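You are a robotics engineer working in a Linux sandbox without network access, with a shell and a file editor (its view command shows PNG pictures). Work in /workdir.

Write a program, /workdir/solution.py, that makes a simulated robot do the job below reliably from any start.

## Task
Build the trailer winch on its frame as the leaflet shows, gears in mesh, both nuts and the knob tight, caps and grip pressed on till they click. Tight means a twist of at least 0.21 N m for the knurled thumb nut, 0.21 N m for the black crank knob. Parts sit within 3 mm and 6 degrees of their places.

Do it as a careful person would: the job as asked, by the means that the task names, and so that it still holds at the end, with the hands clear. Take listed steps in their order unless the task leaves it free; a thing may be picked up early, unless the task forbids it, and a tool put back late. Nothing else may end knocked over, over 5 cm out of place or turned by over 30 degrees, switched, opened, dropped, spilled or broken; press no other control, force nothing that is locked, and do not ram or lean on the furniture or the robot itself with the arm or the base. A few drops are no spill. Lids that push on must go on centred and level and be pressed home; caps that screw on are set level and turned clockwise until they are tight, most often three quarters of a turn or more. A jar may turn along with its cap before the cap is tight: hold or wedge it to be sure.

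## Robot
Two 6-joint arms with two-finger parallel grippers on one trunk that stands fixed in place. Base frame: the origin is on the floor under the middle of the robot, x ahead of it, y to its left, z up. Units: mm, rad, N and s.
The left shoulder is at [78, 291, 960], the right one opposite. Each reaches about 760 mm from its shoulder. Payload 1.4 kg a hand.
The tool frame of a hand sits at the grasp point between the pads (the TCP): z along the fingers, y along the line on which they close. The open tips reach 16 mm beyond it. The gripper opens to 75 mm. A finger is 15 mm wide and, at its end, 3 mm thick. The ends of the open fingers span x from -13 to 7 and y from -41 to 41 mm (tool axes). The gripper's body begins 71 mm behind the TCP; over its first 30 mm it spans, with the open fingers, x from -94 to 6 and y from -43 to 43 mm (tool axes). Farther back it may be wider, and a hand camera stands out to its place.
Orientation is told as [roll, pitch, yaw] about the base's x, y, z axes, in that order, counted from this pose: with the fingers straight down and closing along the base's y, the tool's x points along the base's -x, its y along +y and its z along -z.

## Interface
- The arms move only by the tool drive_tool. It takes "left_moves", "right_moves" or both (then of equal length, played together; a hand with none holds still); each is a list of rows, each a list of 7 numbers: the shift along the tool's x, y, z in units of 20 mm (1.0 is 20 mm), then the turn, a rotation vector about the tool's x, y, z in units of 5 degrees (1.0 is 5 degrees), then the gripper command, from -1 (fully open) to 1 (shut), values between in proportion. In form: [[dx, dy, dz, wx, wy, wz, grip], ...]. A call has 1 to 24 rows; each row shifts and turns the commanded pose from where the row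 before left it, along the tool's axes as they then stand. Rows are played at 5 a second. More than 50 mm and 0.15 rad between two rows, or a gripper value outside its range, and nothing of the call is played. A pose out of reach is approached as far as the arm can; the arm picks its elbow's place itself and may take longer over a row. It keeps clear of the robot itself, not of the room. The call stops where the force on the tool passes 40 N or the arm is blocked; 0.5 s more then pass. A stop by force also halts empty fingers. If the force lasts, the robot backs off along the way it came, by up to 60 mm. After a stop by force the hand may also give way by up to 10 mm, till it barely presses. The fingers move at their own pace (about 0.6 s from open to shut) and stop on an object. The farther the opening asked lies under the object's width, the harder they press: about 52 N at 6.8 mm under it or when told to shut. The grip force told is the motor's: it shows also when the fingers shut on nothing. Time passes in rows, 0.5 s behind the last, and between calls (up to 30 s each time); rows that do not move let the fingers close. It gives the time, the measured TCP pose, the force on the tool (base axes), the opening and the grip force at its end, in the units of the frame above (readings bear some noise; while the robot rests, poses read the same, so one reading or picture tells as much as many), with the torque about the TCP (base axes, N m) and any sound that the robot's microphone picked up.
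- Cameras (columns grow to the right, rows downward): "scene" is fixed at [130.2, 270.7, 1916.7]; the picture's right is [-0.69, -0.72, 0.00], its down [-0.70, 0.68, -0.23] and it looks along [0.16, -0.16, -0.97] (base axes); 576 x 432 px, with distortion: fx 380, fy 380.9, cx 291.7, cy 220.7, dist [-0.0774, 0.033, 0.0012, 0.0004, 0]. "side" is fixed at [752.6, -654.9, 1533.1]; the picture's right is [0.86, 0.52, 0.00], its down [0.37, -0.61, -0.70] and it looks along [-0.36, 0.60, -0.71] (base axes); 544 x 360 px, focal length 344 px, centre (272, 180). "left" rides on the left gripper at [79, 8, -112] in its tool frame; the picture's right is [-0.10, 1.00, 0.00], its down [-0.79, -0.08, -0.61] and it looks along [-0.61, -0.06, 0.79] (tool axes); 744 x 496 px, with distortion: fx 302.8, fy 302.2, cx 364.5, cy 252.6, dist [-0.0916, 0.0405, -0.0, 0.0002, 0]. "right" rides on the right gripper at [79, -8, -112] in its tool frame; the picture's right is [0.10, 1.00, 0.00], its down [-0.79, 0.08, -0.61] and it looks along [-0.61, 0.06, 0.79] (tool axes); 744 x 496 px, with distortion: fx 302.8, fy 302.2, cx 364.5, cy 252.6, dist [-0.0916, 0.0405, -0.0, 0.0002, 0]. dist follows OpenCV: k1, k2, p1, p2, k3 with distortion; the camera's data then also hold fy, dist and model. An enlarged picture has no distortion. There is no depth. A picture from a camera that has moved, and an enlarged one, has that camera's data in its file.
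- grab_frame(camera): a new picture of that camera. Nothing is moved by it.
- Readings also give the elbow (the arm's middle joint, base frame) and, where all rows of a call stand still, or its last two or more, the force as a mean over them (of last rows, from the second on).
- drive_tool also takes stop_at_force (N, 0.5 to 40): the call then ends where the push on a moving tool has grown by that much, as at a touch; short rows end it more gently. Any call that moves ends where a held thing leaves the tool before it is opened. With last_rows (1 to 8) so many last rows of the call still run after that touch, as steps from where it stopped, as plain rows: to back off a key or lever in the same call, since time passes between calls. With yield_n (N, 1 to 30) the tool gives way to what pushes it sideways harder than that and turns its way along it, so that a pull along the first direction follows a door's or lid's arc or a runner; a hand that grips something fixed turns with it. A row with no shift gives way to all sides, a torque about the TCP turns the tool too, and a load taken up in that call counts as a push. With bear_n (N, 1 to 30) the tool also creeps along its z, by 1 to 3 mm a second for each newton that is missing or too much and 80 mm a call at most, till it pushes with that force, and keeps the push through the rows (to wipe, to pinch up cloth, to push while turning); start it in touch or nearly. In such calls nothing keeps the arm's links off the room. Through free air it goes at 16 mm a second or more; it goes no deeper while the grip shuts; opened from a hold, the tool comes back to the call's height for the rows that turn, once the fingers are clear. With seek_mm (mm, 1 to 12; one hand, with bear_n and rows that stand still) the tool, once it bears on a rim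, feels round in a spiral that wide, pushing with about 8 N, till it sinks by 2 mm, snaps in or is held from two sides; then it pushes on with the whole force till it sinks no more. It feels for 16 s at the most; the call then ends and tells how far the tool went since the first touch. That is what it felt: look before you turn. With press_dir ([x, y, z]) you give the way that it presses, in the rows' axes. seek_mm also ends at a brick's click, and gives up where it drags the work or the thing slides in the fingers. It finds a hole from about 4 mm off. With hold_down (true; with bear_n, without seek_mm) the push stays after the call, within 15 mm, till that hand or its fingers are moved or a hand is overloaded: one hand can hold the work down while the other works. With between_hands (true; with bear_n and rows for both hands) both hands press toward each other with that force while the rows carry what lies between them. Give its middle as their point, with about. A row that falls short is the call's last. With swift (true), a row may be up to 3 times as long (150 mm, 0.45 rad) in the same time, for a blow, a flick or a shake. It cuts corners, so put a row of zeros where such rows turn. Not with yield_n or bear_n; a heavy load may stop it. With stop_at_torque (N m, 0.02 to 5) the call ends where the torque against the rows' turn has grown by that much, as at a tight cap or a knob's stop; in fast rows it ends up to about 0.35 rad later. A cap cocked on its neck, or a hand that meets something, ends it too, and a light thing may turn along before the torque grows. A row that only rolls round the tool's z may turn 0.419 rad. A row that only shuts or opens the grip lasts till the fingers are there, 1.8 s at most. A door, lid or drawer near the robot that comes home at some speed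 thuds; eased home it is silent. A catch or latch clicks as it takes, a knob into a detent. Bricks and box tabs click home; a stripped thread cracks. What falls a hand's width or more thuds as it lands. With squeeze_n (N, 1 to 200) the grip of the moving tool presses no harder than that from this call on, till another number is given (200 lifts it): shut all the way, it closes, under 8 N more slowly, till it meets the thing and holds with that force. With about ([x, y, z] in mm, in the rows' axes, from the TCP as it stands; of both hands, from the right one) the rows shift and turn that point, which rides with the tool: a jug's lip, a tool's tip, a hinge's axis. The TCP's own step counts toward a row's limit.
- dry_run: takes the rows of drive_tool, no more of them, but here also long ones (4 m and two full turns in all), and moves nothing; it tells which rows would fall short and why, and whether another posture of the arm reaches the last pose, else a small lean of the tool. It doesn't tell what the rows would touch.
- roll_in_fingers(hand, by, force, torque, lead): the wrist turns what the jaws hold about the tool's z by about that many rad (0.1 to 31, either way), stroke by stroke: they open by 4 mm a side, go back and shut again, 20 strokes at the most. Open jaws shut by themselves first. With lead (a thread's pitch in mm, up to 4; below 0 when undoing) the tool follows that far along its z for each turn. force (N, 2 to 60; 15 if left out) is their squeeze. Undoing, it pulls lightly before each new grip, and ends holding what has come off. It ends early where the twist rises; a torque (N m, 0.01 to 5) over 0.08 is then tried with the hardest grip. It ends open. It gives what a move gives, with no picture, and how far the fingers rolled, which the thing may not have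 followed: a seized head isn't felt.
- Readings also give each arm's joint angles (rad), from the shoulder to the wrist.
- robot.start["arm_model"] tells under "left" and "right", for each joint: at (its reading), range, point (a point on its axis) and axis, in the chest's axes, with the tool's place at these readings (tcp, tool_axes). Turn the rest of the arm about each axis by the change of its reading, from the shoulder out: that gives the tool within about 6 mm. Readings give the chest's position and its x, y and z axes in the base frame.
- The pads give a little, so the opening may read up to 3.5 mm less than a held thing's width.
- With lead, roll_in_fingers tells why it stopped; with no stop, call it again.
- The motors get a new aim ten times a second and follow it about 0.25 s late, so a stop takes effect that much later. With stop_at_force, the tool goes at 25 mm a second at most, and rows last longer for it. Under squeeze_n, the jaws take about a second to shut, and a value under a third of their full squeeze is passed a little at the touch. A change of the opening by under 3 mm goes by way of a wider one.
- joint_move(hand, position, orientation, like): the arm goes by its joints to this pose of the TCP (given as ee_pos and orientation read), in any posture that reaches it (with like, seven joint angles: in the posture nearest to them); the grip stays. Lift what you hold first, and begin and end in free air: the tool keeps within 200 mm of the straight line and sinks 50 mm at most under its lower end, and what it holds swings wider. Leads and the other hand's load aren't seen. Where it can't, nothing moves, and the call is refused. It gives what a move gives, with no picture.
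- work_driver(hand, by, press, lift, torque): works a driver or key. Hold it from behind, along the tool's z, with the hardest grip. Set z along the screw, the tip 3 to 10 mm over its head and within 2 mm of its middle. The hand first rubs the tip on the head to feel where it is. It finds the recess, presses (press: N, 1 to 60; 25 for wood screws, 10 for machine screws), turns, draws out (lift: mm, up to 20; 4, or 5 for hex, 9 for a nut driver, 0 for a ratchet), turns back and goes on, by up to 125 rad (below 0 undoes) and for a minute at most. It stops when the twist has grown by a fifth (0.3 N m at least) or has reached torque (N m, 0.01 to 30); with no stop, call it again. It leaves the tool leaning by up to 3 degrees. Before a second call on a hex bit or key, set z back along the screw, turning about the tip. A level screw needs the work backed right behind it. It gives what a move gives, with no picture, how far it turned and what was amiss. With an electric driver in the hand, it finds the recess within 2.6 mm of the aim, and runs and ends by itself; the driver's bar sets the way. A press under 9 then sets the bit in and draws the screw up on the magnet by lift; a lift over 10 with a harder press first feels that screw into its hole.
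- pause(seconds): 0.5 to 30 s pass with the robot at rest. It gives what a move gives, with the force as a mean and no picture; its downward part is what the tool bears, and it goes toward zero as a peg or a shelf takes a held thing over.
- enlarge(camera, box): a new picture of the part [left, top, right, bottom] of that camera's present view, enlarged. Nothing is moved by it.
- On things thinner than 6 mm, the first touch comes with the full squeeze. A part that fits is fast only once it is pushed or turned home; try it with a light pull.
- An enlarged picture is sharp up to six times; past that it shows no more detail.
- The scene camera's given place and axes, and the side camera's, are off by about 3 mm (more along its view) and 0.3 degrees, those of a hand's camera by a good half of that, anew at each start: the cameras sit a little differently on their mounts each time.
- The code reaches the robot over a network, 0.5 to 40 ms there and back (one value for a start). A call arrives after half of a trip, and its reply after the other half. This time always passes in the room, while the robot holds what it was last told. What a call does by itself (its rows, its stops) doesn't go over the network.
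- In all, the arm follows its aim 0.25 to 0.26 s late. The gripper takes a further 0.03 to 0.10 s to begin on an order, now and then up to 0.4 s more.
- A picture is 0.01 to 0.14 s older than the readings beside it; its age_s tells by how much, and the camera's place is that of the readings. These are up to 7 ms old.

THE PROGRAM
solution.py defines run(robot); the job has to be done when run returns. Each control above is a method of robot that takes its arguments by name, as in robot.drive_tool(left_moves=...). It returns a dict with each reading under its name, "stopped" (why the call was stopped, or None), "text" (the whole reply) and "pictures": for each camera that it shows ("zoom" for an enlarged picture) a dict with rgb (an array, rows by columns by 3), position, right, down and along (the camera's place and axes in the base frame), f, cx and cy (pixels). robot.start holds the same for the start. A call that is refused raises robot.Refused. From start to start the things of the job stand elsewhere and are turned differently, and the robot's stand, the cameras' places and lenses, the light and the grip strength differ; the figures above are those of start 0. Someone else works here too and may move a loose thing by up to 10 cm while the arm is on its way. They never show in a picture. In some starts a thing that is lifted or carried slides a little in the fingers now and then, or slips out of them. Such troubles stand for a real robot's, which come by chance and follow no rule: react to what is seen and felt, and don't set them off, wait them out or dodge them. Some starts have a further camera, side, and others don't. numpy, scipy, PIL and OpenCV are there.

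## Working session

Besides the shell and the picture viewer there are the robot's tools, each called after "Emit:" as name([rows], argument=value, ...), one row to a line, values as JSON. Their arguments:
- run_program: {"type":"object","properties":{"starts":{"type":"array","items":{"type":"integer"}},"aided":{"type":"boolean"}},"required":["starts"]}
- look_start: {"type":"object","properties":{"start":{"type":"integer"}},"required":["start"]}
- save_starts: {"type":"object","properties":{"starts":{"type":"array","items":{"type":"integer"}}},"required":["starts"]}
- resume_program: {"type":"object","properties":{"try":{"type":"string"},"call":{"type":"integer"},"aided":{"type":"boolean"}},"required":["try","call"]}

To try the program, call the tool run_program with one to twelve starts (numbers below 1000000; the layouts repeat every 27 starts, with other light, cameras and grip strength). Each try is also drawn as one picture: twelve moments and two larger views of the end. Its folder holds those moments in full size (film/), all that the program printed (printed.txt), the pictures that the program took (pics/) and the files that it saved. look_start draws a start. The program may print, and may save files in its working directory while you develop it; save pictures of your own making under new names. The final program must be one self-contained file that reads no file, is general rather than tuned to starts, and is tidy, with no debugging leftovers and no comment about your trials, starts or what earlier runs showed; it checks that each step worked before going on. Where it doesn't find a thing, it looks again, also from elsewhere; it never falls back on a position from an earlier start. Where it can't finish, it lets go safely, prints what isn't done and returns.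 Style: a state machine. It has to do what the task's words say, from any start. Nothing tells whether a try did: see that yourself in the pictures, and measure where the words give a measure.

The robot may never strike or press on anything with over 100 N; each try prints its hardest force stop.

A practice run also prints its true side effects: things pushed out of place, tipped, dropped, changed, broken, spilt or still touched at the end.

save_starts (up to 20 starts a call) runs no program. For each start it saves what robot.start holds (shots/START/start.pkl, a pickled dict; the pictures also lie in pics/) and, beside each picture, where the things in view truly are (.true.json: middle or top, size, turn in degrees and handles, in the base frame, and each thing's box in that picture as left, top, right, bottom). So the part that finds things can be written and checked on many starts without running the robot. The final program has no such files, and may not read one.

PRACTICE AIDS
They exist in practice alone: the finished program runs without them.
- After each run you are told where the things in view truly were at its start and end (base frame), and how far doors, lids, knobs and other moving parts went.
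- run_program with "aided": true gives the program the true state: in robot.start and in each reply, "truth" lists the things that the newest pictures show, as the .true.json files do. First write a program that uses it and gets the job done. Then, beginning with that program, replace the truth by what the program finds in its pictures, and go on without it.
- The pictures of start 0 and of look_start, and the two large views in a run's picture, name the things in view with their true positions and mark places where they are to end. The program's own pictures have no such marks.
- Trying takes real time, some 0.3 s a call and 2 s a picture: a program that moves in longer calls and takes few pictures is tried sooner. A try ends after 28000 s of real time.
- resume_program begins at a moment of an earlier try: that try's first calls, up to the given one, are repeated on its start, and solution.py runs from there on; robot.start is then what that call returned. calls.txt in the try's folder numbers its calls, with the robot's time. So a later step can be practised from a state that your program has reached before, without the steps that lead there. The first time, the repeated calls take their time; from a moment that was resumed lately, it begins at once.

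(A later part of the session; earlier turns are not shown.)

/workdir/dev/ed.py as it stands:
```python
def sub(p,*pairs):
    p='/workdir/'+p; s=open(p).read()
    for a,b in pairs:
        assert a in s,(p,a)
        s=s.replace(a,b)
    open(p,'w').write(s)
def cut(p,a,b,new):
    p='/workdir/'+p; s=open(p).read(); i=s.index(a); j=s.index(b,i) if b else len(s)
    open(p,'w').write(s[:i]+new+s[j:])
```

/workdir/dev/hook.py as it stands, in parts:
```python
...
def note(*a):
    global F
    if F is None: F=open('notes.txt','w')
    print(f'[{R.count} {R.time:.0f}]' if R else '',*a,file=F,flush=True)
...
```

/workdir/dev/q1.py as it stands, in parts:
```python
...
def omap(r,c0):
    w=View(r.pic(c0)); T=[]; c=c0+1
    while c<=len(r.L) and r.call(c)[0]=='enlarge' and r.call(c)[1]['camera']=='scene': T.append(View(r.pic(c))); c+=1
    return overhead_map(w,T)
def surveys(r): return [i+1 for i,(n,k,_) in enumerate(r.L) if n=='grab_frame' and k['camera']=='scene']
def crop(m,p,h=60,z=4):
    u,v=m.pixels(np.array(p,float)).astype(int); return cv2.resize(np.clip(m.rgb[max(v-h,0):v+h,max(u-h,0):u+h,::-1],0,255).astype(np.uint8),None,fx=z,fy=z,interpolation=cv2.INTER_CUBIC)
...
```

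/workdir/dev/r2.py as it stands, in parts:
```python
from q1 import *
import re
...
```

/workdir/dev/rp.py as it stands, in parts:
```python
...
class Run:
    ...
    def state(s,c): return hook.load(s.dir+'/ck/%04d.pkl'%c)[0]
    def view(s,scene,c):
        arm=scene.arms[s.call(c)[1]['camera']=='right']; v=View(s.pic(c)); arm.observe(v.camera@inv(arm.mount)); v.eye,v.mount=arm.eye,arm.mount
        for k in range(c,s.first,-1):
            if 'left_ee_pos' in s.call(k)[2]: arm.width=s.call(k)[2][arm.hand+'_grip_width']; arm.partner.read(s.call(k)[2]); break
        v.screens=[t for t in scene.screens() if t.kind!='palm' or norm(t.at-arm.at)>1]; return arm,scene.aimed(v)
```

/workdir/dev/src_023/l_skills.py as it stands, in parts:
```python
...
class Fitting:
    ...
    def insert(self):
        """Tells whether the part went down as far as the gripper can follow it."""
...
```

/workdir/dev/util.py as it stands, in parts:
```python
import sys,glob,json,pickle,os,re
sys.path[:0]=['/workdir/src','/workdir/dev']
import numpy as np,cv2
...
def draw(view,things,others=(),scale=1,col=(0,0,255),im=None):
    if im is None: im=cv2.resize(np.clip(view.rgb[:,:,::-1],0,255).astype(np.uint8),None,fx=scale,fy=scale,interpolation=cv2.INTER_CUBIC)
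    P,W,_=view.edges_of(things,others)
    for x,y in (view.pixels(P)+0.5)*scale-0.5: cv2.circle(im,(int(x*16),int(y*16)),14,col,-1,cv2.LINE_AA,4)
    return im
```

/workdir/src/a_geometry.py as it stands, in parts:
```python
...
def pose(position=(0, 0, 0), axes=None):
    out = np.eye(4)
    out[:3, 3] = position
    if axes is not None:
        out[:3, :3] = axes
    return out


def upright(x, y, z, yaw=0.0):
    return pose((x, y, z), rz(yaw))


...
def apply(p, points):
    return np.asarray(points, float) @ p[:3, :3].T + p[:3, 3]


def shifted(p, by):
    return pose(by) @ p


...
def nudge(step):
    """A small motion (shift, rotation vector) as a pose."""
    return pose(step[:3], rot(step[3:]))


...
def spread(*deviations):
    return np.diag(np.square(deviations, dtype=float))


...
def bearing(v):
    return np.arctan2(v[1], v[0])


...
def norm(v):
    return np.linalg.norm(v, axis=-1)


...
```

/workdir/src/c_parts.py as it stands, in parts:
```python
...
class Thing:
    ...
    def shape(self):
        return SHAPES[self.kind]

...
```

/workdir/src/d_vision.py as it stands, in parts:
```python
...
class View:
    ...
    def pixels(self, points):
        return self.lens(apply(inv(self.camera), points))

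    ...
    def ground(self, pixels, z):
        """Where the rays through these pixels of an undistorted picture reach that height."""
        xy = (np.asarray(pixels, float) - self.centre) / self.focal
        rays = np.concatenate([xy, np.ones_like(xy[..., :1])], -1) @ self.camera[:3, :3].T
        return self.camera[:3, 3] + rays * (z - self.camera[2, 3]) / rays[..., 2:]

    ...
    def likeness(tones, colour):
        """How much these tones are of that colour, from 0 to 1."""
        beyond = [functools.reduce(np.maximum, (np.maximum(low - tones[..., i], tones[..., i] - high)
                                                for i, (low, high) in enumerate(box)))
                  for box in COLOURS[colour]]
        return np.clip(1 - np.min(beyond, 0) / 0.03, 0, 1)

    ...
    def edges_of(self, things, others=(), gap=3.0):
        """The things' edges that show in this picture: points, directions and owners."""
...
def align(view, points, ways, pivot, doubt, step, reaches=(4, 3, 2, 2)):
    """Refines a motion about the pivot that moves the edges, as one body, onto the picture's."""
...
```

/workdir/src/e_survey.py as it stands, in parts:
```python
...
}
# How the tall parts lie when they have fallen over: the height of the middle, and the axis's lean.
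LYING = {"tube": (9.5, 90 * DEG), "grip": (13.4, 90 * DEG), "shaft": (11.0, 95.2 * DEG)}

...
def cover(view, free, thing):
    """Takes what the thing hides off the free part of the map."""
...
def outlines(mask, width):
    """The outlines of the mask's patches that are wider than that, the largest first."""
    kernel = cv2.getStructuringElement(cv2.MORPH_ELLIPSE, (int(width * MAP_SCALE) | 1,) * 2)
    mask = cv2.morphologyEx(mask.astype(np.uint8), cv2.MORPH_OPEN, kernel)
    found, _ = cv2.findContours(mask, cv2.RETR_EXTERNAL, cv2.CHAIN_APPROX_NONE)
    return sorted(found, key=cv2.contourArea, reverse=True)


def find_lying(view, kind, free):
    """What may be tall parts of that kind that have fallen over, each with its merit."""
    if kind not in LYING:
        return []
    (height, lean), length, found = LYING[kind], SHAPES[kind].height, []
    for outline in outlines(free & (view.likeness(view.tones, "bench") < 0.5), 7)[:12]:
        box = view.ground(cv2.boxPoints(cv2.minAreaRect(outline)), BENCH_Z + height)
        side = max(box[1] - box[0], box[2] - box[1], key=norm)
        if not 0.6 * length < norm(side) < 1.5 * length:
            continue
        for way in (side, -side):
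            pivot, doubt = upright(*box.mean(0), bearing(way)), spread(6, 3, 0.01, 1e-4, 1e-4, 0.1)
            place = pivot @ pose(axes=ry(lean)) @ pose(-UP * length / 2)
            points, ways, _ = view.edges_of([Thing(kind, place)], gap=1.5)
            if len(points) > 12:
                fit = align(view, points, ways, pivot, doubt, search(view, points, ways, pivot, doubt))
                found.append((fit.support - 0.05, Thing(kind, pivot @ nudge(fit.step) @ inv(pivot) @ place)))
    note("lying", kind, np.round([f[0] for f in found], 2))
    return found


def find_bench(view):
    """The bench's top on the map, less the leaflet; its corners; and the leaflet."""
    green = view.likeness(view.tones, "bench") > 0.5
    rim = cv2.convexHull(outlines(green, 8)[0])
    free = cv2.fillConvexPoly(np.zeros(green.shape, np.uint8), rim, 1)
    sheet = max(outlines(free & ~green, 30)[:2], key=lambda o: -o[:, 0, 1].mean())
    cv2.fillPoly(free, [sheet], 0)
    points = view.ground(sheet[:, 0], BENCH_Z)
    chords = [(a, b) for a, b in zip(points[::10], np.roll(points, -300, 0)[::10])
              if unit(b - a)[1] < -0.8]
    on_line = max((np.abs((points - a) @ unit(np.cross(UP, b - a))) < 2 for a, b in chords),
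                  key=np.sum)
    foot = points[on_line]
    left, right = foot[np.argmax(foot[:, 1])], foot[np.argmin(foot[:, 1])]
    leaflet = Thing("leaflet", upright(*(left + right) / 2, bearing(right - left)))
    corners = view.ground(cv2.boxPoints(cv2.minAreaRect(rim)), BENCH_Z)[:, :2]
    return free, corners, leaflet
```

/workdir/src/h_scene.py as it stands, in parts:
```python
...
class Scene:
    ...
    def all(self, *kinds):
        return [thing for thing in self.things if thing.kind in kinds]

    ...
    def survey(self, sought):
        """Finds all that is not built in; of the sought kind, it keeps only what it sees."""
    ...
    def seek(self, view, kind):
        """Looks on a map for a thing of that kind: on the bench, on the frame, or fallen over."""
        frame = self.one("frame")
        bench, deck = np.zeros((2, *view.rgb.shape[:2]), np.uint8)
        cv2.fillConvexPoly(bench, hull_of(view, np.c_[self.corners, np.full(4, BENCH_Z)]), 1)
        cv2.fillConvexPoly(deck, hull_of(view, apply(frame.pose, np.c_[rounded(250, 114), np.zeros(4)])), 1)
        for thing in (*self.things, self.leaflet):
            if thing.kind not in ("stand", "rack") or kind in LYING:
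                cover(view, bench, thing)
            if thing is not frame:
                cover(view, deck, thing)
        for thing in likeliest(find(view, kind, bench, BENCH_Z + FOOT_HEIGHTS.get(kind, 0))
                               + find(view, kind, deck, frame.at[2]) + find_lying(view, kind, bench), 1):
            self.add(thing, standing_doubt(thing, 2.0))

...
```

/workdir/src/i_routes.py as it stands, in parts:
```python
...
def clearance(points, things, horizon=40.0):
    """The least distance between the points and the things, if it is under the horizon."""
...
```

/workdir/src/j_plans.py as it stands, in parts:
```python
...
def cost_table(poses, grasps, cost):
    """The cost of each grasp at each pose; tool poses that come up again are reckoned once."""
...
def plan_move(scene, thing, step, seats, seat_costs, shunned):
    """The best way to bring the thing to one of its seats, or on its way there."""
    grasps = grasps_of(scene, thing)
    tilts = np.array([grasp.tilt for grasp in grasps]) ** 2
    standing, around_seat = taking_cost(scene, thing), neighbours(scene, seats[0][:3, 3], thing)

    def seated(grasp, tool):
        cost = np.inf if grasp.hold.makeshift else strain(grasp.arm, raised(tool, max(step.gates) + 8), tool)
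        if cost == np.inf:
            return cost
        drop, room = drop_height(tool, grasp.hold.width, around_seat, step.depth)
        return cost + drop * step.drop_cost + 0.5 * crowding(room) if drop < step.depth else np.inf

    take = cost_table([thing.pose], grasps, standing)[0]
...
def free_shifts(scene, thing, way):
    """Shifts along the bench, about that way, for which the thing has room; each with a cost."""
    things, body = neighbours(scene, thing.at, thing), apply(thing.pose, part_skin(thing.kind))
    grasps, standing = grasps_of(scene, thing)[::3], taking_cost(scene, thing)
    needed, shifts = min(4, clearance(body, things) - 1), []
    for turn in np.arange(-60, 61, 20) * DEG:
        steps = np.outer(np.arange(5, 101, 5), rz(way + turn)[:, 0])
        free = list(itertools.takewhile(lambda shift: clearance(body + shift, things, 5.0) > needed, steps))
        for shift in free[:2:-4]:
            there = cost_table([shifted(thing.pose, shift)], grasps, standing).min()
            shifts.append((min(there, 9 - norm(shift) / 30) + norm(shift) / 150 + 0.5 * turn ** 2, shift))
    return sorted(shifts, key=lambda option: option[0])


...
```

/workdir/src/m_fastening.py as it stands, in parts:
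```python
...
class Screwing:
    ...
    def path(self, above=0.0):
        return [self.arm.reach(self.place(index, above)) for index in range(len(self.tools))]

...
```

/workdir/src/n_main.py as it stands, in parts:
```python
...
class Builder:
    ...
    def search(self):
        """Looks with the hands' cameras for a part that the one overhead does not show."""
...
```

```bash
cd /workdir; sed -i "s#p='/workdir/'+p;#p=__import__('os').path.join('/workdir',p);#" dev/ed.py; python3 /tmp/e1.py && cd dev && (python3 p2.py 18 9 14 > /tmp/a.txt &  python3 p2.py 12 4 19 > /tmp/b.txt; wait); cat /tmp/a.txt /tmp/b.txt; cat ../src/k_steps.py; sed -n 50,230p ../src/d_vision.py
```

```text
18 frame [518. 112.] -90 126s pawl r0/4.9 l45/2.4 | nut DRAGl t42 e0.73 [-25.   4.] r40/4.4 l10/0.3 | crank r57/6.6 r45/0.9 | knob DRAGr t58 e0.88 [-54. -26.] r45/1.8
9 frame [473. 158.] -90 118s pawl r45/2.6 | nut DRAGr t58 e0.94 [-75. -27.] r40/1.5 | crank r35/4.3 l20/0.2
14 frame [525. 122.] -90 93s ring DRAGl t58 e0.94 [-48. -36.] l45/2.8 | crank NODRAG l40/10.5 l45/0.8
12 frame [521. 208.] -90 95s ring DRAGl t48 e0.90 [-40. -45.] l40/2.5 | pawl r49/3.4 | nut DRAGl t42 e0.92 [-35.   0.] l45/1.9 | crank l30/5.0 l10/0.3 | knob r49/2.9
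4 frame [473. 167.] -90 55s pawl DRAGr t42 e0.85 [-39.   8.] r49/2.8
19 frame [465. 164.] -90 78s pawl r30/5.0 l45/2.4 | bush l52/3.0 | nut r52/5.4 l0/0.2
from j_plans import *


# ------------------------------------------------------------- the leaflet

@dataclass(frozen=True)
class Step:
    kind: str
    guide: str          # the thing whose pin or hole it goes on
    at: tuple           # that pin's place on the guide
    seat: float         # the height of the part's foot on the guide when it is home
    mouth: float        # and where it first meets the pin
    fix: str = ""       # how it is made fast
    drop_cost: float = 0.02
    ledges: tuple = ()  # further heights at which it may catch

    @property
    def depth(self):
        return self.mouth - self.seat

    @property
    def gates(self):
        """The heights over the seat at which the part has to be in line, from the top down."""
        return sorted((height - self.seat for height in (self.mouth, *self.ledges)), reverse=True)


STEPS = (
    Step("washer", "frame", AXLE, 0, 83.5),
    Step("drum", "frame", AXLE, 1.5, 83.5, drop_cost=0.2),
    Step("cheek", "frame", AXLE, 53.5, 83.5),
    Step("washer", "frame", AXLE, 65.5, 83.5),
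    Step("shaft", "frame", BEARING, -15.4, 0, drop_cost=1),
    Step("ring", "shaft", (0, 0), 26, 130, drop_cost=0.05, ledges=(110,)),
    Step("pawl", "frame", PAWL_POST, 12, 29.6, drop_cost=0.2),
    Step("yellow cap", "frame", PAWL_POST, 22, 29.6, "press", 1),
    Step("tube", "frame", LEFT_STUD, 0, 84.7),
    Step("tube", "frame", RIGHT_STUD, 0, 84.7),
    Step("plate", "frame", (0, 0), 70, 84.7, drop_cost=0.5, ledges=(114.6,)),
    Step("bush", "shaft", (0, 0), 85.7, 130, drop_cost=0.1, ledges=(110,)),
    Step("nut", "frame", LEFT_STUD, 74, 84.7, "screw", 0.3),
    Step("nut", "frame", RIGHT_STUD, 74, 84.7, "screw", 0.3),
    Step("blue cap", "frame", AXLE, 74, 83.5, "press", 0.3),
    Step("crank", "shaft", (0, 0), 110, 130, drop_cost=0.5),
    Step("knob", "shaft", (0, 0), 120, 130, "screw", 0.3),
    Step("grip", "crank", CRANK_PIN, 10, 50, "press", 1),
)
PAWL_YAW = 2.5 * DEG


def seat_of(scene, step, yaw=0.0):
    return scene.one(step.guide).pose @ upright(*step.at, step.seat, yaw)


def meshing_yaw(scene):
    """A turn of the shaft on the frame at which its teeth fall between the drum's."""
    drum = yaw_of(inv(scene.one("frame").pose) @ scene.one("drum").pose)
    return wrap(-4 * drum, 36 * DEG)


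def seat_yaws(scene, step):
    """The turns on its guide in which the part may sit, and what speaks against each."""
    if step.kind == "shaft":
        yaws = meshing_yaw(scene) + np.arange(0, 360, 36) * DEG
        return yaws, 3 * np.abs(wrap(yaws, 60 * DEG))
    if step.kind == "crank":
        shaft = yaw_of(inv(scene.one("frame").pose) @ scene.one("shaft").pose)
        return [wrap(shaft, 60 * DEG) - shaft], 0.0
    fixed = {"pawl": [PAWL_YAW], "plate": [0.0], "ring": np.arange(0, 360, 60) * DEG}
    return fixed.get(step.kind, np.arange(0, 360, 15) * DEG), 0.0


def nearest_seat(scene, step, place):
    """The turn of the seat that suits a part which is about to come down in that pose."""
    yaws, costs = seat_yaws(scene, step)
    return yaws[np.argmin(costs + 4 * np.abs(wrap(np.subtract(yaws, yaw_of(inv(seat_of(scene, step)) @ place)))))]


def plan_step(scene, step, thing, shunned=(), in_place=False):
    yaws, costs = ([nearest_seat(scene, step, thing.pose)], 0.0) if in_place else seat_yaws(scene, step)
    return plan_move(scene, thing, step, [seat_of(scene, step, yaw) for yaw in yaws], costs, shunned)
            r2 = np.minimum(x * x + y * y, 9)
            gain = 1 + r2 * (k1 + r2 * (k2 + r2 * k3))
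            xy = np.stack([x * gain + 2 * p1 * x * y + p2 * (r2 + 2 * x * x),
                           y * gain + p1 * (r2 + 2 * y * y) + 2 * p2 * x * y], -1)
        return xy * self.focal + self.centre

    def ground(self, pixels, z):
        """Where the rays through these pixels of an undistorted picture reach that height."""
        xy = (np.asarray(pixels, float) - self.centre) / self.focal
        rays = np.concatenate([xy, np.ones_like(xy[..., :1])], -1) @ self.camera[:3, :3].T
        return self.camera[:3, 3] + rays * (z - self.camera[2, 3]) / rays[..., 2:]

    def inside(self, pixels, margin=4):
        return np.all((pixels >= margin) & (pixels <= self.size - 1 - margin), -1)

    def sample(self, pixels, image=None):
        grid = np.asarray(pixels, np.float32).reshape(len(pixels), -1, 2)
        out = cv2.remap(self.rgb if image is None else image, grid, None,
                        cv2.INTER_LINEAR, borderMode=cv2.BORDER_REPLICATE)
        return out.reshape(*pixels.shape[:-1], -1)

    def tones(self):
        red, green, blue = np.log(cv2.blur(self.rgb, (3, 3)) + 8).transpose(2, 0, 1)
        tones = np.dstack([red - green, green - blue, (red + green + blue) / 3])
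        few = tones[::4, ::4].reshape(-1, 3)
        bench = (few[:, 0] < 0.02) & (few[:, 1] > 0.02) & (few[:, 1] - few[:, 0] > 0.1)
        return tones - np.median(few[bench] if bench.any() else few, 0)

    @staticmethod
    def likeness(tones, colour):
        """How much these tones are of that colour, from 0 to 1."""
        beyond = [functools.reduce(np.maximum, (np.maximum(low - tones[..., i], tones[..., i] - high)
                                                for i, (low, high) in enumerate(box)))
                  for box in COLOURS[colour]]
        return np.clip(1 - np.min(beyond, 0) / 0.03, 0, 1)

    def colour_match(self, thing):
        return np.mean([
            self.likeness(self.sample(self.pixels(apply(thing.pose, points)), self.tones),
                          colour).mean() for colour, points in thing.shape.patches] or [1])

    def edge_field(self):
        """Sharp edges at each pixel, as cos and sin of the doubled angle; shadows are soft."""
        field = sharp = 0
        for channel in cv2.split(cv2.GaussianBlur(self.rgb, (0, 0), 0.9)):
            gx, gy = (cv2.Sobel(channel, -1, *order, scale=0.125) for order in ((1, 0), (0, 1)))
            field += np.dstack([gx * gx - gy * gy, 2 * gx * gy])
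            sharp += sum(g * (g - 1.15 * cv2.GaussianBlur(g, (0, 0), 2.5)) for g in (gx, gy))
        sharp = np.maximum(sharp, 0)
        peak = cv2.dilate(sharp, np.ones((3, 3), np.uint8))
        return unit(field) * (sharp / (peak + 12.0))[..., None]

    def grain(self, blur):
        if blur not in self._grain:
            self._grain[blur] = cv2.GaussianBlur(self.edge_field, (0, 0), blur) * (0.6 + 0.7 * blur)
        return self._grain[blur]

    def edges_of(self, things, others=(), gap=3.0):
        """The things' edges that show in this picture: points, directions and owners."""
        eye = self.camera[:3, 3]
        found = [(np.zeros((0, 3)), np.zeros((0, 3)), np.zeros(0, int))]
        for index, thing in enumerate(things):
            points, ways = thing.shape.edges_from(apply(inv(thing.pose), eye))
            points, ways = apply(thing.pose, points), ways @ thing.pose[:3, :3].T
            at = self.pixels(points)
            keep = self.inside(at) & ((points - eye) @ self.camera[:3, 2] > 25)
            run = norm(self.pixels(points + ways * thing.shape.spacing) - at) * keep
            keep &= np.diff(np.floor(np.cumsum(run) / gap), prepend=0) > 0
            found.append((points[keep], ways[keep], np.full(keep.sum(), index)))
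        points, ways, owner = (np.concatenate(part) for part in zip(*found))
        for index, thing in enumerate([*things, *(t for t in others if t not in things)]):
            back = inv(thing.pose)
            keep = ~thing.shape.hides(apply(back, points), apply(back, eye), -0.3)
            points, ways, owner = points[keep], ways[keep], owner[keep]
        return points, ways, owner

    def normals(self, points, ways):
        at = self.pixels(points)
        along = unit(self.pixels(points + ways * 0.2) - at)
        return at, along[..., ::-1] * (1, -1)

    def support(self, points, ways, blur=0.8):
        """How well the picture bears out each edge point, from -1 to 1."""
        at, n = self.normals(points, ways)
        field = self.sample(at, self.grain(blur))
        agree = field[..., 0] * (n[..., 0] ** 2 - n[..., 1] ** 2) + field[..., 1] * 2 * n.prod(-1)
        return np.minimum(agree, 1) * self.inside(at, 1)

    def backing(self, thing, others=(), blur=0.8):
        points, ways, _ = self.edges_of([thing], others)
        return self.support(points, ways, blur).mean() if len(points) > 8 else 0.0

    def crossings(self, at, normal, reach):
        """Offset of the likeliest edge across each point, and how sure that is."""
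        steps = np.arange(-reach - 2, reach + 2.1, 0.5)
        line = at[:, None] + normal[:, None] * steps[:, None]
        along = normal[:, None, ::-1] * (1, -1)
        profile = sum(self.sample(line + along * k) for k in (-1.2, 0, 1.2)) / 3
        slope = norm(profile[:, 3:] - profile[:, :-3])
        left, middle, right = slope[:, :-2], slope[:, 1:-1], slope[:, 2:]
        bend = np.minimum(left - 2 * middle + right, -1e-3)
        offset = steps[2:-3] + 0.25 + np.clip(0.25 * (left - right) / bend, -0.25, 0.25)
        merit = np.where((middle >= left) & (middle > right), middle, 0)
        choice = np.argmax(merit ** 0.7 * np.exp(-1.2 * (offset / reach) ** 2), 1)
        rows = np.arange(len(at))
        strength = merit[rows, choice]
        return offset[rows, choice], strength ** 2 / (strength ** 2 + 14.0 ** 2)


@dataclass
class Fit:
    step: np.ndarray      # moves the edges, in the pivot's axes, onto the picture's
    spread: np.ndarray    # the covariance that is left
    support: float


def edge_slopes(view, points, ways, pivot):
    """How many pixels each edge point moves across its edge with a motion about the pivot."""
    at, normal = view.normals(points, ways)
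    probes = np.diag([0.01] * 3 + [1e-4] * 3)
    return np.stack([np.sum((view.pixels(apply(pivot @ nudge(d) @ inv(pivot), points)) - at)
                            * normal, 1) / d.max() for d in probes], 1)


def search(view, points, ways, pivot, doubt):
    """The motion about the pivot, within the doubt, that lays the edges best on the picture."""
    thin = np.s_[::len(points) // 200 + 1]
    points, ways = points[thin], ways[thin]
    root = np.linalg.cholesky(doubt)
    _, sizes, modes = np.linalg.svd(edge_slopes(view, points, ways, pivot) @ root, False)
    sizes = np.maximum(sizes / np.sqrt(len(points)), 1e-6)
    stride = 1.2
    while np.prod(2 * np.rint(3 * sizes / stride) + 1) > 5000:
        stride *= 1.2
    counts = np.rint(3 * sizes / stride)
    tries = np.array(list(itertools.product(*(np.arange(-n, n + 1) for n in counts))))
    tries = tries * stride / sizes
    local, local_ways = apply(inv(pivot), points), ways @ pivot[:3, :3]
    while True:
        steps = tries @ modes @ root.T
        axes = (pivot[:3, :3] @ Rotation.from_rotvec(steps[:, 3:]).as_matrix()).transpose(0, 2, 1)
        support = view.support(local @ axes + apply(pivot, steps[:, None, :3]),
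                               local_ways @ axes, max(round(0.7 * stride), 0.8)).mean(1)
        order = np.argsort(0.003 * np.sum(tries ** 2, 1) - support)[:40]
        if stride < 1.3:
            return steps[order[0]]
        stride /= 2
        splits = [(-1, 1) if size > stride / 4 else (0,) for size in sizes]
        offsets = np.array(list(itertools.product(*splits))) * stride / sizes / 2
        tries = (tries[order, None] + offsets).reshape(-1, 6)


def align(view, points, ways, pivot, doubt, step, reaches=(4, 3, 2, 2)):
    """Refines a motion about the pivot that moves the edges, as one body, onto the picture's."""
    prior = np.linalg.inv(doubt)

    def moved():
        motion = pivot @ nudge(step) @ inv(pivot)
        return apply(motion, points), ways @ motion[:3, :3].T

    for reach in reaches:
        at, normal = view.normals(*moved())
        offset, sure = view.crossings(at, normal, reach)
        sure = sure * view.inside(at, 2)
        slopes = edge_slopes(view, *moved(), pivot @ pose(step[:3]))
        change = np.zeros(6)
        for scale in (0.6, 0.35, 0.25, 0.25):
            rest = (offset - slopes @ change) / (scale * reach)
            weighted = slopes.T * sure / (1 + rest ** 2 / 2) ** 2
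            information = weighted @ slopes + prior
            change = np.linalg.solve(information, weighted @ offset - prior @ step)
        step = step + change
    return Fit(step, np.linalg.inv(information), float(view.support(*moved()).mean()))
```

```bash
cd /workdir; cat > /tmp/e2.py <<'EOF'
import sys; sys.path.insert(0,'/workdir/dev')
from ed import *
sub('src/j_plans.py',('''    needed, shifts = min(4, clearance(body, things) - 1), []
''','''    tilts = np.array([grasp.tilt for grasp in grasps]) ** 2
    needed, shifts = min(4, clearance(body, things) - 1), []
'''),('''there = cost_table([shifted(thing.pose, shift)], grasps, standing).min()
            shifts.append((min(there, 9 - norm(shift) / 30) + norm(shift) / 150 + 0.5 * turn ** 2, shift))''',
'''there = (cost_table([shifted(thing.pose, shift)], grasps, standing) + 2 * tilts).min()
            shifts.append((min(there, 9 - norm(shift) / 30) + norm(shift) / 200 + 0.5 * turn ** 2, shift))'''))
sub('src/e_survey.py',('''# How the tall parts lie when they have fallen over: the height of the middle, and the axis's lean.
LYING = {"tube": (9.5, 90 * DEG), "grip": (13.4, 90 * DEG), "shaft": (11.0, 95.2 * DEG)}''',
'''# How the round parts lie when they have fallen over: the height of the middle, and the axis's lean.
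LYING = {"tube": (9.5, 90), "grip": (13.4, 90), "shaft": (11, 95.2), "nut": (14.8, 90), "bush": (14, 90),
         "knob": (15.5, 90), "blue cap": (11.5, 90), "yellow cap": (8, 90)}'''))
cut('src/e_survey.py','def find_lying','def find_bench','''def overlap(view, thing, outline):
    """How well the thing's silhouette and that patch of the map cover each other, from 0 to 1."""
    beside, patch = np.ones(view.rgb.shape[:2], np.uint8), np.zeros(view.rgb.shape[:2], np.uint8)
    cover(view, beside, thing)
    cv2.fillPoly(patch, [outline], 1)
    return np.sum(patch > beside) / np.sum(patch >= beside)


def find_lying(view, kind, free):
    """What may be parts of that kind that have fallen over, each with its merit."""
    if kind not in LYING:
        return []
    (height, lean), size, found = LYING[kind], np.ptp(SHAPES[kind].bounds, axis=0), []
    odd = cv2.blur(view.likeness(view.tones, "bench"), (3, 3)) < 0.3
    for outline in outlines(free & odd, 7)[:12]:
        box = view.ground(cv2.boxPoints(cv2.minAreaRect(outline)), BENCH_Z + height)
        sides = box - np.roll(box, 1, 0)
        if not 0.6 < norm(sides).max() / size.max() < 1.5:
            continue
        for way in sides[np.abs(norm(sides) / size[2] - 1.05) < 0.5]:
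            pivot, doubt = upright(*box.mean(0), bearing(way)), spread(size[2] / 16, 1, 0.01, 1e-4, 1e-4, 4 / size.max())
            place = pivot @ pose(axes=ry(lean * DEG)) @ pose(-UP * size[2] / 2)
            points, ways, _ = view.edges_of([Thing(kind, place)], gap=1.5)
            if len(points) > 12:
                fit = align(view, points, ways, pivot, doubt, search(view, points, ways, pivot, doubt))
                thing = Thing(kind, pivot @ nudge(fit.step) @ inv(pivot) @ place)
                found.append(((0.2 + 0.6 * fit.support) * overlap(view, thing, outline), thing))
                note("  lying", kind, thing.at, fit.support, found[-1][0])
    return found


''')
sub('src/h_scene.py',('''np.c_[self.corners, np.full(4, BENCH_Z)]), 1)
''','''np.c_[self.corners, np.full(4, BENCH_Z)]), 1)
        bench = cv2.erode(bench, np.ones((17, 17), np.uint8))
'''))
EOF
python3 /tmp/e2.py; cd dev; cat > r3.py <<'EOF'
from q1 import *
import e_survey,h_scene
from util import draw
e_survey.note=print
ims=[]
r=Run('024_start0'); S=surveys(r); r2=Run('024_start18'); S2=surveys(r2); print(S2,[os.path.basename(f)[:4] for f in sorted(glob.glob(r2.dir+'/ck/*.pkl'))])
def last(r,c): return max(int(os.path.basename(f)[:4]) for f in glob.glob(r.dir+'/ck/*.pkl') if int(os.path.basename(f)[:4])<c)
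for r,c,kind in[(r,S[1],'tube'),(r,S[2],'grip'),(r,S[3],'shaft')]+[(r2,c,'nut') for c in S2[1:4]]:
    m=omap(r,c); sc=r.state(last(r,c)).scene; sc.overhead=lambda:m; print('--',kind,c)
    e_survey.note=lambda *a:print(*a) if kind in a else 0
    sc.survey(kind)
    t=max(sc.all(kind),key=lambda t:(t.lying,t.at[0]))
    im=draw(m,[t]); u,v=m.pixels(apply(t.pose,UP*t.shape.height/2)).astype(int); h,z=(110,2) if kind!='nut' else (44,5)
    ims.append(np.hstack([crop(m,apply(t.pose,UP*t.shape.height/2),h,z),cv2.resize(im[v-h:v+h,u-h:u+h],None,fx=z,fy=z)]))
ims+=[ims[0]*0]*(6-len(ims))
cv2.imwrite('/workdir/view/r3b.png',cv2.resize(np.hstack([np.vstack(ims[:3]),np.vstack(ims[3:])]),None,fx=.7,fy=.7))
EOF
sed -i 's/^from q1 import \*/from q1 import *\nimport os/' r3.py; python3 r3.py
```

```text
[3, 62, 89, 132, 169, 195, 220, 246, 271, 297] ['0000', '0016', '0039', '0054', '0058', '0075', '0083', '0086', '0102', '0108', '0126', '0129', '0145', '0153', '0160', '0164', '0182', '0189', '0192', '0208', '0214', '0217', '0233', '0240', '0243', '0259', '0265', '0268', '0284', '0291', '0294', '0310', '0316']
-- tube 65Traceback (most recent call last):
  File "/workdir/dev/r3.py", line 12, in <module>
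    sc.survey(kind)
    ~~~~~~~~~^^^^^^
  File "/workdir/src/h_scene.py", line 97, in survey
    for new in likeliest(find(view, kind, free, BENCH_Z + FOOT_HEIGHTS.get(kind, 0)), wanted):
                         ~~~~^^^^^^^^^^^^^^^^^^^^^^^^^^^^^^^^^^^^^^^^^^^^^^^^^^^^^^^
  File "/workdir/src/e_survey.py", line 102, in find
    note("find", kind, np.round([f[0] for f in found], 2))
    ~~~~^^^^^^^^^^^^^^^^^^^^^^^^^^^^^^^^^^^^^^^^^^^^^^^^^^
  File "/workdir/dev/r3.py", line 11, in <lambda>
    e_survey.note=lambda *a:print(*a) if kind in a else 0
                                         ^^^^^^^^^
ValueError: The truth value of an array with more than one element is ambiguous. Use a.any() or a.all()
```

View /workdir/view/r3b.png

```text
The path /workdir/view/r3b.png does not exist. Please provide a valid path.
```

```bash
cd /workdir/dev; sed -i 's/if kind in a else/if kind==a[1] else/' r3.py; python3 r3.py
```

```text
[3, 62, 89, 132, 169, 195, 220, 246, 271, 297] ['0000', '0016', '0039', '0054', '0058', '0075', '0083', '0086', '0102', '0108', '0126', '0129', '0145', '0153', '0160', '0164', '0182', '0189', '0192', '0208', '0214', '0217', '0233', '0240', '0243', '0259', '0265', '0268', '0284', '0291', '0294', '0310', '0316']
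-- tube 65
find tube [0.51]
find tube [0.08 0.1  0.14 0.06 0.13]
  lying tube [373.35 131.14 749.5 ] 0.319550223796671 0.2982041150748064
  lying tube [386.14  62.22 749.5 ] 0.3112667387640068 0.2938241233558955
  lying tube [277.45 343.17 749.5 ] 0.11935308776605721 0.1174209605686925
  lying tube [280.1  273.27 749.5 ] 0.12931811640605811 0.12004649973071407
  lying tube [276.3  683.41 749.5 ] 0.16566124096187368 0.10267521546196576
  lying tube [282.05 753.21 749.5 ] 0.11170512973363005 0.09643384098399754
  lying tube [313.44 489.34 749.5 ] 0.1388587646314261 0.06665732820216592
  lying tube [383.89 498.71 749.5 ] 0.1903661374231887 0.07466606315736551
find tube [0.08 0.15 0.1  0.07 0.05]
find tube [0.08 0.1  0.14 0.06 0.13]
  lying tube [373.35 131.14 749.5 ] 0.319550223796671 0.2982041150748064
  lying tube [386.14  62.22 749.5 ] 0.3112667387640068 0.2938241233558955
  lying tube [277.45 343.17 749.5 ] 0.11935308776605721 0.1174209605686925
  lying tube [280.1  273.27 749.5 ] 0.12931811640605811 0.12004649973071407
  lying tube [276.3  683.41 749.5 ] 0.16566124096187368 0.10267521546196576
  lying tube [282.05 753.21 749.5 ] 0.11170512973363005 0.09643384098399754
  lying tube [313.44 489.34 749.5 ] 0.1388587646314261 0.06665732820216592
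  lying tube [383.89 498.71 749.5 ] 0.1903661374231887 0.07466606315736551
-- grip 171
find grip [ 0.1   0.04 -0.   -0.01]
find grip [0.06 0.03 0.02 0.05 0.03]
  lying grip [ 310.26 -352.25  753.4 ] 0.5492351108797293 0.4788311436940797
  lying grip [ 374.93 -364.24  753.4 ] 0.563391213230473 0.4830618520185282
  lying grip [280.95 282.23 753.4 ] 0.21455174563921006 0.11884637060492029
  lying grip [280.93 348.3  753.4 ] 0.22156353422141542 0.1194352088646444
  lying grip [279.95 685.18 753.4 ] 0.2556115908636909 0.10083512136012107
  lying grip [279.65 750.07 753.4 ] 0.2724512330785684 0.10374199133205649
  lying grip [312.29 494.28 753.4 ] 0.03729745921146657 0.04060503347301341
  lying grip [378.88 496.69 753.4 ] 0.046788843345402016 0.04223579740874837
-- shaft 239
  lying shaft [ 316.04 -205.81  756.89] 0.25585092092562595 0.24185442592157966
  lying shaft [ 389.84 -105.27  756.89] 0.1347905568421715 0.12547745571469285
-- nut 62
find nut [0.55]
find nut [0.22 0.25 0.2  0.25 0.05]
  lying nut [637.65  -7.98 754.8 ] 0.2404626786557506 0.26320394181787826
  lying nut [636.57 -26.15 754.8 ] 0.30822154485885234 0.3242587446366706
  lying nut [329.78 482.01 754.8 ] 0.04243493475936228 0.1203612247414845
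  lying nut [345.47 481.69 754.8 ] 0.06583097674754476 0.1324167076601164
  lying nut [411.31 359.72 754.8 ] 0.28069834824092504 0.18475396606185074
  lying nut [418.15 374.05 754.8 ] 0.36622859792578727 0.19995193483626167
find nut [0.12 0.05 0.07 0.07]
find nut [0.22 0.25 0.2  0.25 0.05]
  lying nut [637.65  -7.98 754.8 ] 0.2404626786557506 0.26320394181787826
  lying nut [636.57 -26.15 754.8 ] 0.30822154485885234 0.3242587446366706
  lying nut [329.78 482.01 754.8 ] 0.04243493475936228 0.1203612247414845
  lying nut [345.47 481.69 754.8 ] 0.06583097674754476 0.1324167076601164
  lying nut [411.31 359.72 754.8 ] 0.28069834824092504 0.18475396606185074
  lying nut [418.15 374.05 754.8 ] 0.36622859792578727 0.19995193483626167
  lying nut [509.09 501.27 754.8 ] 0.09770382665055505 0.05789384153975476
  lying nut [516.56 506.25 754.8 ] -0.022283325095415325 0.04738938360801221
  lying nut [521.28 501.19 754.8 ] 0.12906566804854658 0.06303228492521416
  lying nut [515.69 493.81 754.8 ] -0.08111942013495993 0.03465432547394096
-- nut 89
find nut [0.55]
find nut [0.22 0.25 0.19 0.25 0.05]
  lying nut [639.3   -8.02 754.8 ] 0.17706217229994842 0.23926386975263025
  lying nut [636.68 -26.18 754.8 ] 0.3010737974881635 0.31991008047398
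  lying nut [329.75 482.8  754.8 ] 0.04570494148934642 0.12634609160755994
  lying nut [345.41 482.35 754.8 ] 0.06590365383311939 0.13743077602021833
  lying nut [505.77 330.93 754.8 ] 0.04969618304714421 0.05709629656464109
  lying nut [510.83 338.9  754.8 ] -0.10165781139461119 0.033176106194370204
  lying nut [521.28 330.72 754.8 ] 0.09509519863167513 0.06346808517782515
  lying nut [515.05 327.26 754.8 ] -0.08456609641965122 0.03713654445792766
find nut [0.14 0.07 0.08 0.07]
find nut [0.22 0.25 0.19 0.25 0.05]
  lying nut [639.3   -8.02 754.8 ] 0.17706217229994842 0.23926386975263025
  lying nut [636.68 -26.18 754.8 ] 0.3010737974881635 0.31991008047398
  lying nut [329.75 482.8  754.8 ] 0.04570494148934642 0.12634609160755994
  lying nut [345.41 482.35 754.8 ] 0.06590365383311939 0.13743077602021833
  lying nut [505.77 330.93 754.8 ] 0.04969618304714421 0.05709629656464109
  lying nut [510.83 338.9  754.8 ] -0.10165781139461119 0.033176106194370204
  lying nut [521.28 330.72 754.8 ] 0.09509519863167513 0.06346808517782515
  lying nut [515.05 327.26 754.8 ] -0.08456609641965122 0.03713654445792766
-- nut 132
find nut [0.55]
find nut [0.22 0.26 0.25 0.19 0.05]
  lying nut [641.34  -8.03 754.8 ] 0.19261750836065797 0.22667383787293205
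  lying nut [636.68 -26.18 754.8 ] 0.3063320885990777 0.32184355383889024
  lying nut [329.79 482.37 754.8 ] 0.0457250186467415 0.12041615248735899
  lying nut [345.47 481.98 754.8 ] 0.06643128044526311 0.13295223422047572
  lying nut [412.08 359.63 754.8 ] 0.26733393149374163 0.1809068468185073
  lying nut [418.14 374.04 754.8 ] 0.37013165139241333 0.20027424685454845
find nut [0.12 0.06 0.08 0.07]
find nut [0.22 0.26 0.25 0.19 0.05]
  lying nut [641.34  -8.03 754.8 ] 0.19261750836065797 0.22667383787293205
  lying nut [636.68 -26.18 754.8 ] 0.3063320885990777 0.32184355383889024
  lying nut [329.79 482.37 754.8 ] 0.0457250186467415 0.12041615248735899
  lying nut [345.47 481.98 754.8 ] 0.06643128044526311 0.13295223422047572
  lying nut [412.08 359.63 754.8 ] 0.26733393149374163 0.1809068468185073
  lying nut [418.14 374.04 754.8 ] 0.37013165139241333 0.20027424685454845
```

View /workdir/view/r3b.png

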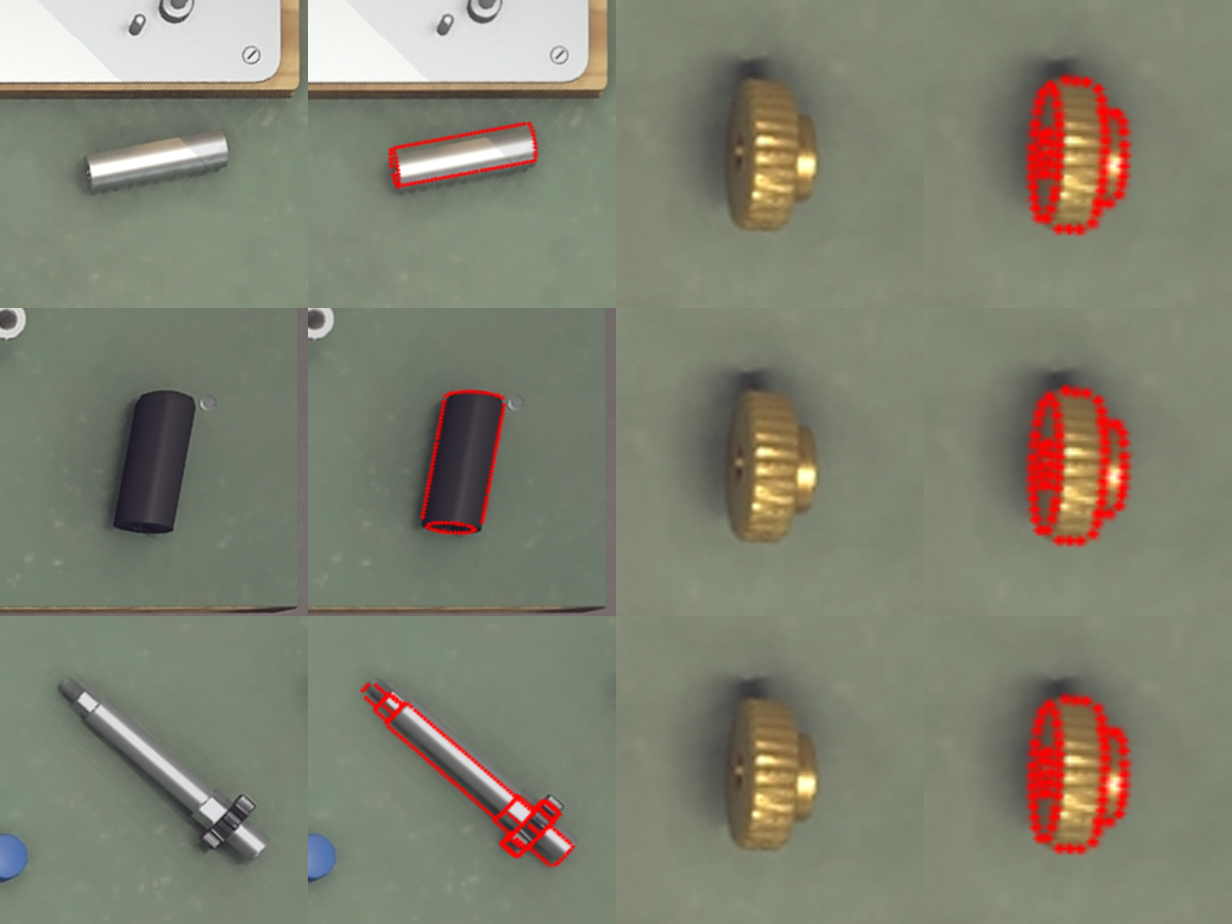

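```bash
cd /workdir; sed -n 55,178p src/b_shapes.py; grep -n -i "grip" runs/024_start0/notes.txt | head -40 | cut -c1-170
```

```text
        """A level edge round an anticlockwise outline, on a top (1) or an underside (-1)."""
        corners = np.c_[outline, np.full(len(outline), z)]
        legs = np.roll(corners, -1, 0) - corners
        run = np.r_[0, np.cumsum(norm(legs))]
        at = np.arange(self.spacing / 2, run[-1], self.spacing)
        leg = np.searchsorted(run, at) - 1
        way = unit(legs)[leg]
        new = [corners[leg] + way * (at - run[leg])[:, None], way,
               np.cross(way, UP), np.tile(face * UP, (len(at), 1))]
        self.rims = np.vstack([self.rims, np.stack(new, 1)])
        return self

    def wire(self, *corners):
        for a, b in itertools.pairwise(np.array(corners, float)):
            points = np.linspace(a, b, int(norm(b - a) / self.spacing) + 3)[1:-1]
            self.rims = np.vstack([self.rims, [[p, unit(b - a), UP, -UP] for p in points]])
        return self

    def prism(self, outline, foot, top):
        walls = np.cross(unit(np.c_[np.roll(outline, -1, 0) - outline, 0 * outline[:, 0]]), UP)
        for corner, before, after in zip(outline, np.roll(walls, 1, 0), walls):
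            if np.cross(before, after)[2] > 0 and before @ after < 0.6:
                self.rims = np.vstack([self.rims, [
                    [(*corner, z), UP, before, after]
                    for z in np.arange(foot + 0.8, top - 0.8, self.spacing)]])
        return self.rim(outline, foot, -1).rim(outline, top)

    def holes(self, z, *radii, at=(0, 0)):
        for radius in radii:
            self.rim(circle(radius, at), z)
        return self

    def paint(self, colour, outline, z):
        self.patches.append((colour, np.c_[outline, np.full(len(outline), z)][::3]))
        return self

    def flank(self, radius, foot, top, at=(0, 0)):
        new = [(*at, z, radius) for z in np.arange(foot + 0.8, top - 0.8, self.spacing)]
        self.flanks = np.vstack([self.flanks, *new])
        return self

    def core(self, radius, foot, top, at=(0, 0)):
        self.rods = np.vstack([self.rods, (*at, radius, foot, top)])
        return self

    def rod(self, radius, foot, top, at=(0, 0)):
        self.prism(circle(radius, at), foot, top)
        return self.flank(radius, foot, top, at).core(radius, foot, top, at)

    def pin(self, radius, foot, top, end, taper, at=(0, 0)):
        """A rod that narrows to the radius `end` over its last `taper` mm."""
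        self.rim(circle(radius, at), foot, -1).rim(circle(end, at), top)
        self.flank(radius, foot, top - taper, at).core(radius, foot, top - taper, at)
        return self.core(end, top - taper - 1, top, at)

    def box(self, low, high):
        self.boxes = np.vstack([self.boxes, (*low, *high)])
        return self

    def hull(self, corners):
        self.hulls.append(np.unique(ConvexHull(corners).equations.round(4), axis=0))
        return self

    def slab(self, length, width, radius, foot, top, at=(0, 0)):
        self.prism(rounded(length, width, radius, at), foot, top)
        for half in {(length / 2, width / 2 - radius), (length / 2 - radius, width / 2)}:
            self.box((*np.subtract(at, half), foot), (*np.add(at, half), top))
        return self

    def bounds(self):
        x, y, r, foot, top = self.rods.T
        solids = np.vstack([self.boxes, np.c_[x - r, y - r, foot, x + r, y + r, top]])
        return np.array([solids[:, :3].min(0), solids[:, 3:].max(0)])

    @property
    def height(self):
        return self.bounds[1, 2]

    def edges_from(self, eye):
        """Points and directions of all edges, with the rods' flanks as seen from there."""
        centre, radius = self.flanks[:, :3], self.flanks[:, 3:]
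        away = (eye - centre) * (1, 1, 0)
        share = np.minimum(radius / np.maximum(norm(away), 1e-6)[:, None], 1)
        base = centre + unit(away) * radius * share
        side = np.cross(UP, unit(away)) * radius * np.sqrt(1 - share ** 2)
        facing = np.sum(self.rims[:, 2:] * (eye - self.rims[:, :1]), 2).max(1) > 0
        return (np.vstack([self.rims[facing, 0], base + side, base - side]),
                np.vstack([self.rims[facing, 1], np.tile(UP, (2 * len(base), 1))]))

    def hides(self, points, eye, margin):
        """Which points lie behind the solids, these grown by the margin."""
        ray = eye - points
        ray[np.abs(ray) < 1e-6] = 1e-6
        hidden = np.zeros(len(points), bool)
        flat = np.sum(ray[:, :2] ** 2, 1)
        for x, y, radius, foot, top in self.rods:
            a = (foot - margin - points[:, 2]) / ray[:, 2]
            b = (top + margin - points[:, 2]) / ray[:, 2]
            enter, leave = np.maximum(np.minimum(a, b), 0), np.minimum(np.maximum(a, b), 1)
            off = points[:, :2] - (x, y)
            near = np.clip(-np.sum(off * ray[:, :2], 1) / flat, enter, leave)
            hidden |= (enter < leave) & (norm(off + ray[:, :2] * near[:, None]) < radius + margin)
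        for box in self.boxes:
            a, b = (box[:3] - margin - points) / ray, (box[3:] + margin - points) / ray
            enter = np.maximum(np.minimum(a, b).max(1), 0)
            hidden |= enter < np.minimum(np.maximum(a, b).min(1), 1)
        for planes in self.hulls:
            rate = ray @ planes[:, :3].T
            cut = -(points @ planes[:, :3].T + planes[:, 3] - 0.5) / rate
            hidden |= np.where(rate < 0, cut, 0).max(1).clip(0) < np.where(rate > 0, cut, 1).min(1)
        return hidden

    def distance(self, points):
        """How far each point lies outside the solids."""
        best = np.full(len(points), np.inf)
        for x, y, radius, foot, top in self.rods:
            out = np.c_[norm(points[:, :2] - (x, y)) - radius,
                        np.maximum(foot - points[:, 2], points[:, 2] - top)]
            best = np.minimum(best, norm(np.maximum(out, 0)) + np.minimum(out.max(1), 0))
        for box in self.boxes:
            out = np.maximum(box[:3] - points, points - box[3:])
            best = np.minimum(best, norm(np.maximum(out, 0)) + np.minimum(out.max(1), 0))
        return best
18:[16 8] find grip [0.54 0.03]
53:[25 44]    fit ['grip'] 32 sup 0.49 odd 0.8 [-0.54  1.08  0.59  0.18 -0.01 -0.12] 
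81:[33 56]    fit ['grip'] 53 sup 0.66 odd 0.5 [-0.39 -0.24  0.6  -0.2  -0.29 -0.05] 
148:[78 113] find grip [0.54 0.03]
255:[147 235] CHECKPOINT choose grip
256:[147 235] CHECKPOINT fetch grip
257:[147 235] plan grip take 0.0 put 0.7 direct 0.7
260:[150 242]    fit ['grip'] 300 sup 0.51 odd 4.9 [-0.07 -1.41 -2.48  0.7  -0.13 -0.09] 
261:[150 242]    fit ['grip'] 300 sup 0.51 odd 3.4 [-0.07 -1.41 -2.5   0.68 -0.13 -0.09] wide
262:[153 245]    fit ['grip'] 287 sup 0.52 odd 30.6 [ 2.18 -0.48 -0.42  0.67 -0.05 -0.12] 
263:[153 245]    fit ['grip'] 287 sup 0.52 odd 4.4 [ 2.19 -0.48 -0.44  0.64 -0.11 -0.09] wide
269:[159 254]    fit ['grip'] 221 sup 0.54 odd 1.5 [ 0.07  0.21 -0.67  0.77  0.2  -0.03] 
270:[159 254]    fit ['grip'] 221 sup 0.54 odd 1.8 [-0.16  0.12 -1.08  0.01  4.3  -2.75] wide
271:[159 254] CHECKPOINT fit grip
274:[164 265] MISHAP Lost('the grip has slipped out') 
275:[164 265] CHECKPOINT recover grip
276:[168 270] CHECKPOINT survey grip
293:[184 278] find grip [ 0.1   0.04 -0.   -0.01]
294:[184 278] find grip [0.06 0.03 0.02 0.05 0.03]
295:[184 278] lying grip [0.5  0.51 0.17 0.16 0.22 0.21 0.14 0.15]
297:[184 278] CHECKPOINT choose grip
298:[184 278] CHECKPOINT examine grip
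301:[189 295]    fit ['grip'] 294 sup 0.42 odd 6.0 [ 1.61  1.75  3.94 -0.43  1.7  -1.16] 
302:[189 295]    fit ['grip'] 294 sup 0.44 odd 1.9 [ 2.34  1.61  2.47 -0.35 -4.22 -0.82] wide
303:[189 295] CHECKPOINT fetch grip
304:[189 295] plan grip take 0.0 put 0.7 direct 4.1
307:[193 310]    fit ['grip'] 281 sup 0.29 odd 13.7 [-0.2  -2.23 -1.44  0.32 -1.03  0.91] 
308:[193 310]    fit ['grip'] 281 sup 0.29 odd 1.3 [-0.2  -2.34 -1.73  0.18 -0.97  1.05] wide
309:[196 313]    fit ['grip'] 252 sup 0.34 odd 5.5 [-0.61  0.17 -0.73 -0.06 -0.62  0.28] 
310:[196 313]    fit ['grip'] 252 sup 0.35 odd 1.3 [-0.61  0.15 -0.84 -0.06 -0.59  0.4 ] wide
316:[202 321]    fit ['grip'] 192 sup 0.35 odd 2.0 [ 0.21 -0.01 -0.92 -0.54 -0.08  0.26] 
317:[202 321]    fit ['grip'] 192 sup 0.35 odd 0.3 [ 0.21  0.03 -1.37 -0.31 -0.08  0.25] wide
318:[202 321] CHECKPOINT fit grip
327:[206 325]    fit ['grip'] 196 sup 0.34 odd 0.5 [ 0.02  0.02 -0.42  0.02 -0.01  0.01] 
328:[206 325]    fit ['grip'] 196 sup 0.34 odd 0.1 [ 0.03  0.07 -0.9   0.28 -0.03 -0.01] wide
332:[212 333] CHECKPOINT tick_off grip
394:[252 385] find grip [ 0.1   0.03 -0.02 -0.01]
```

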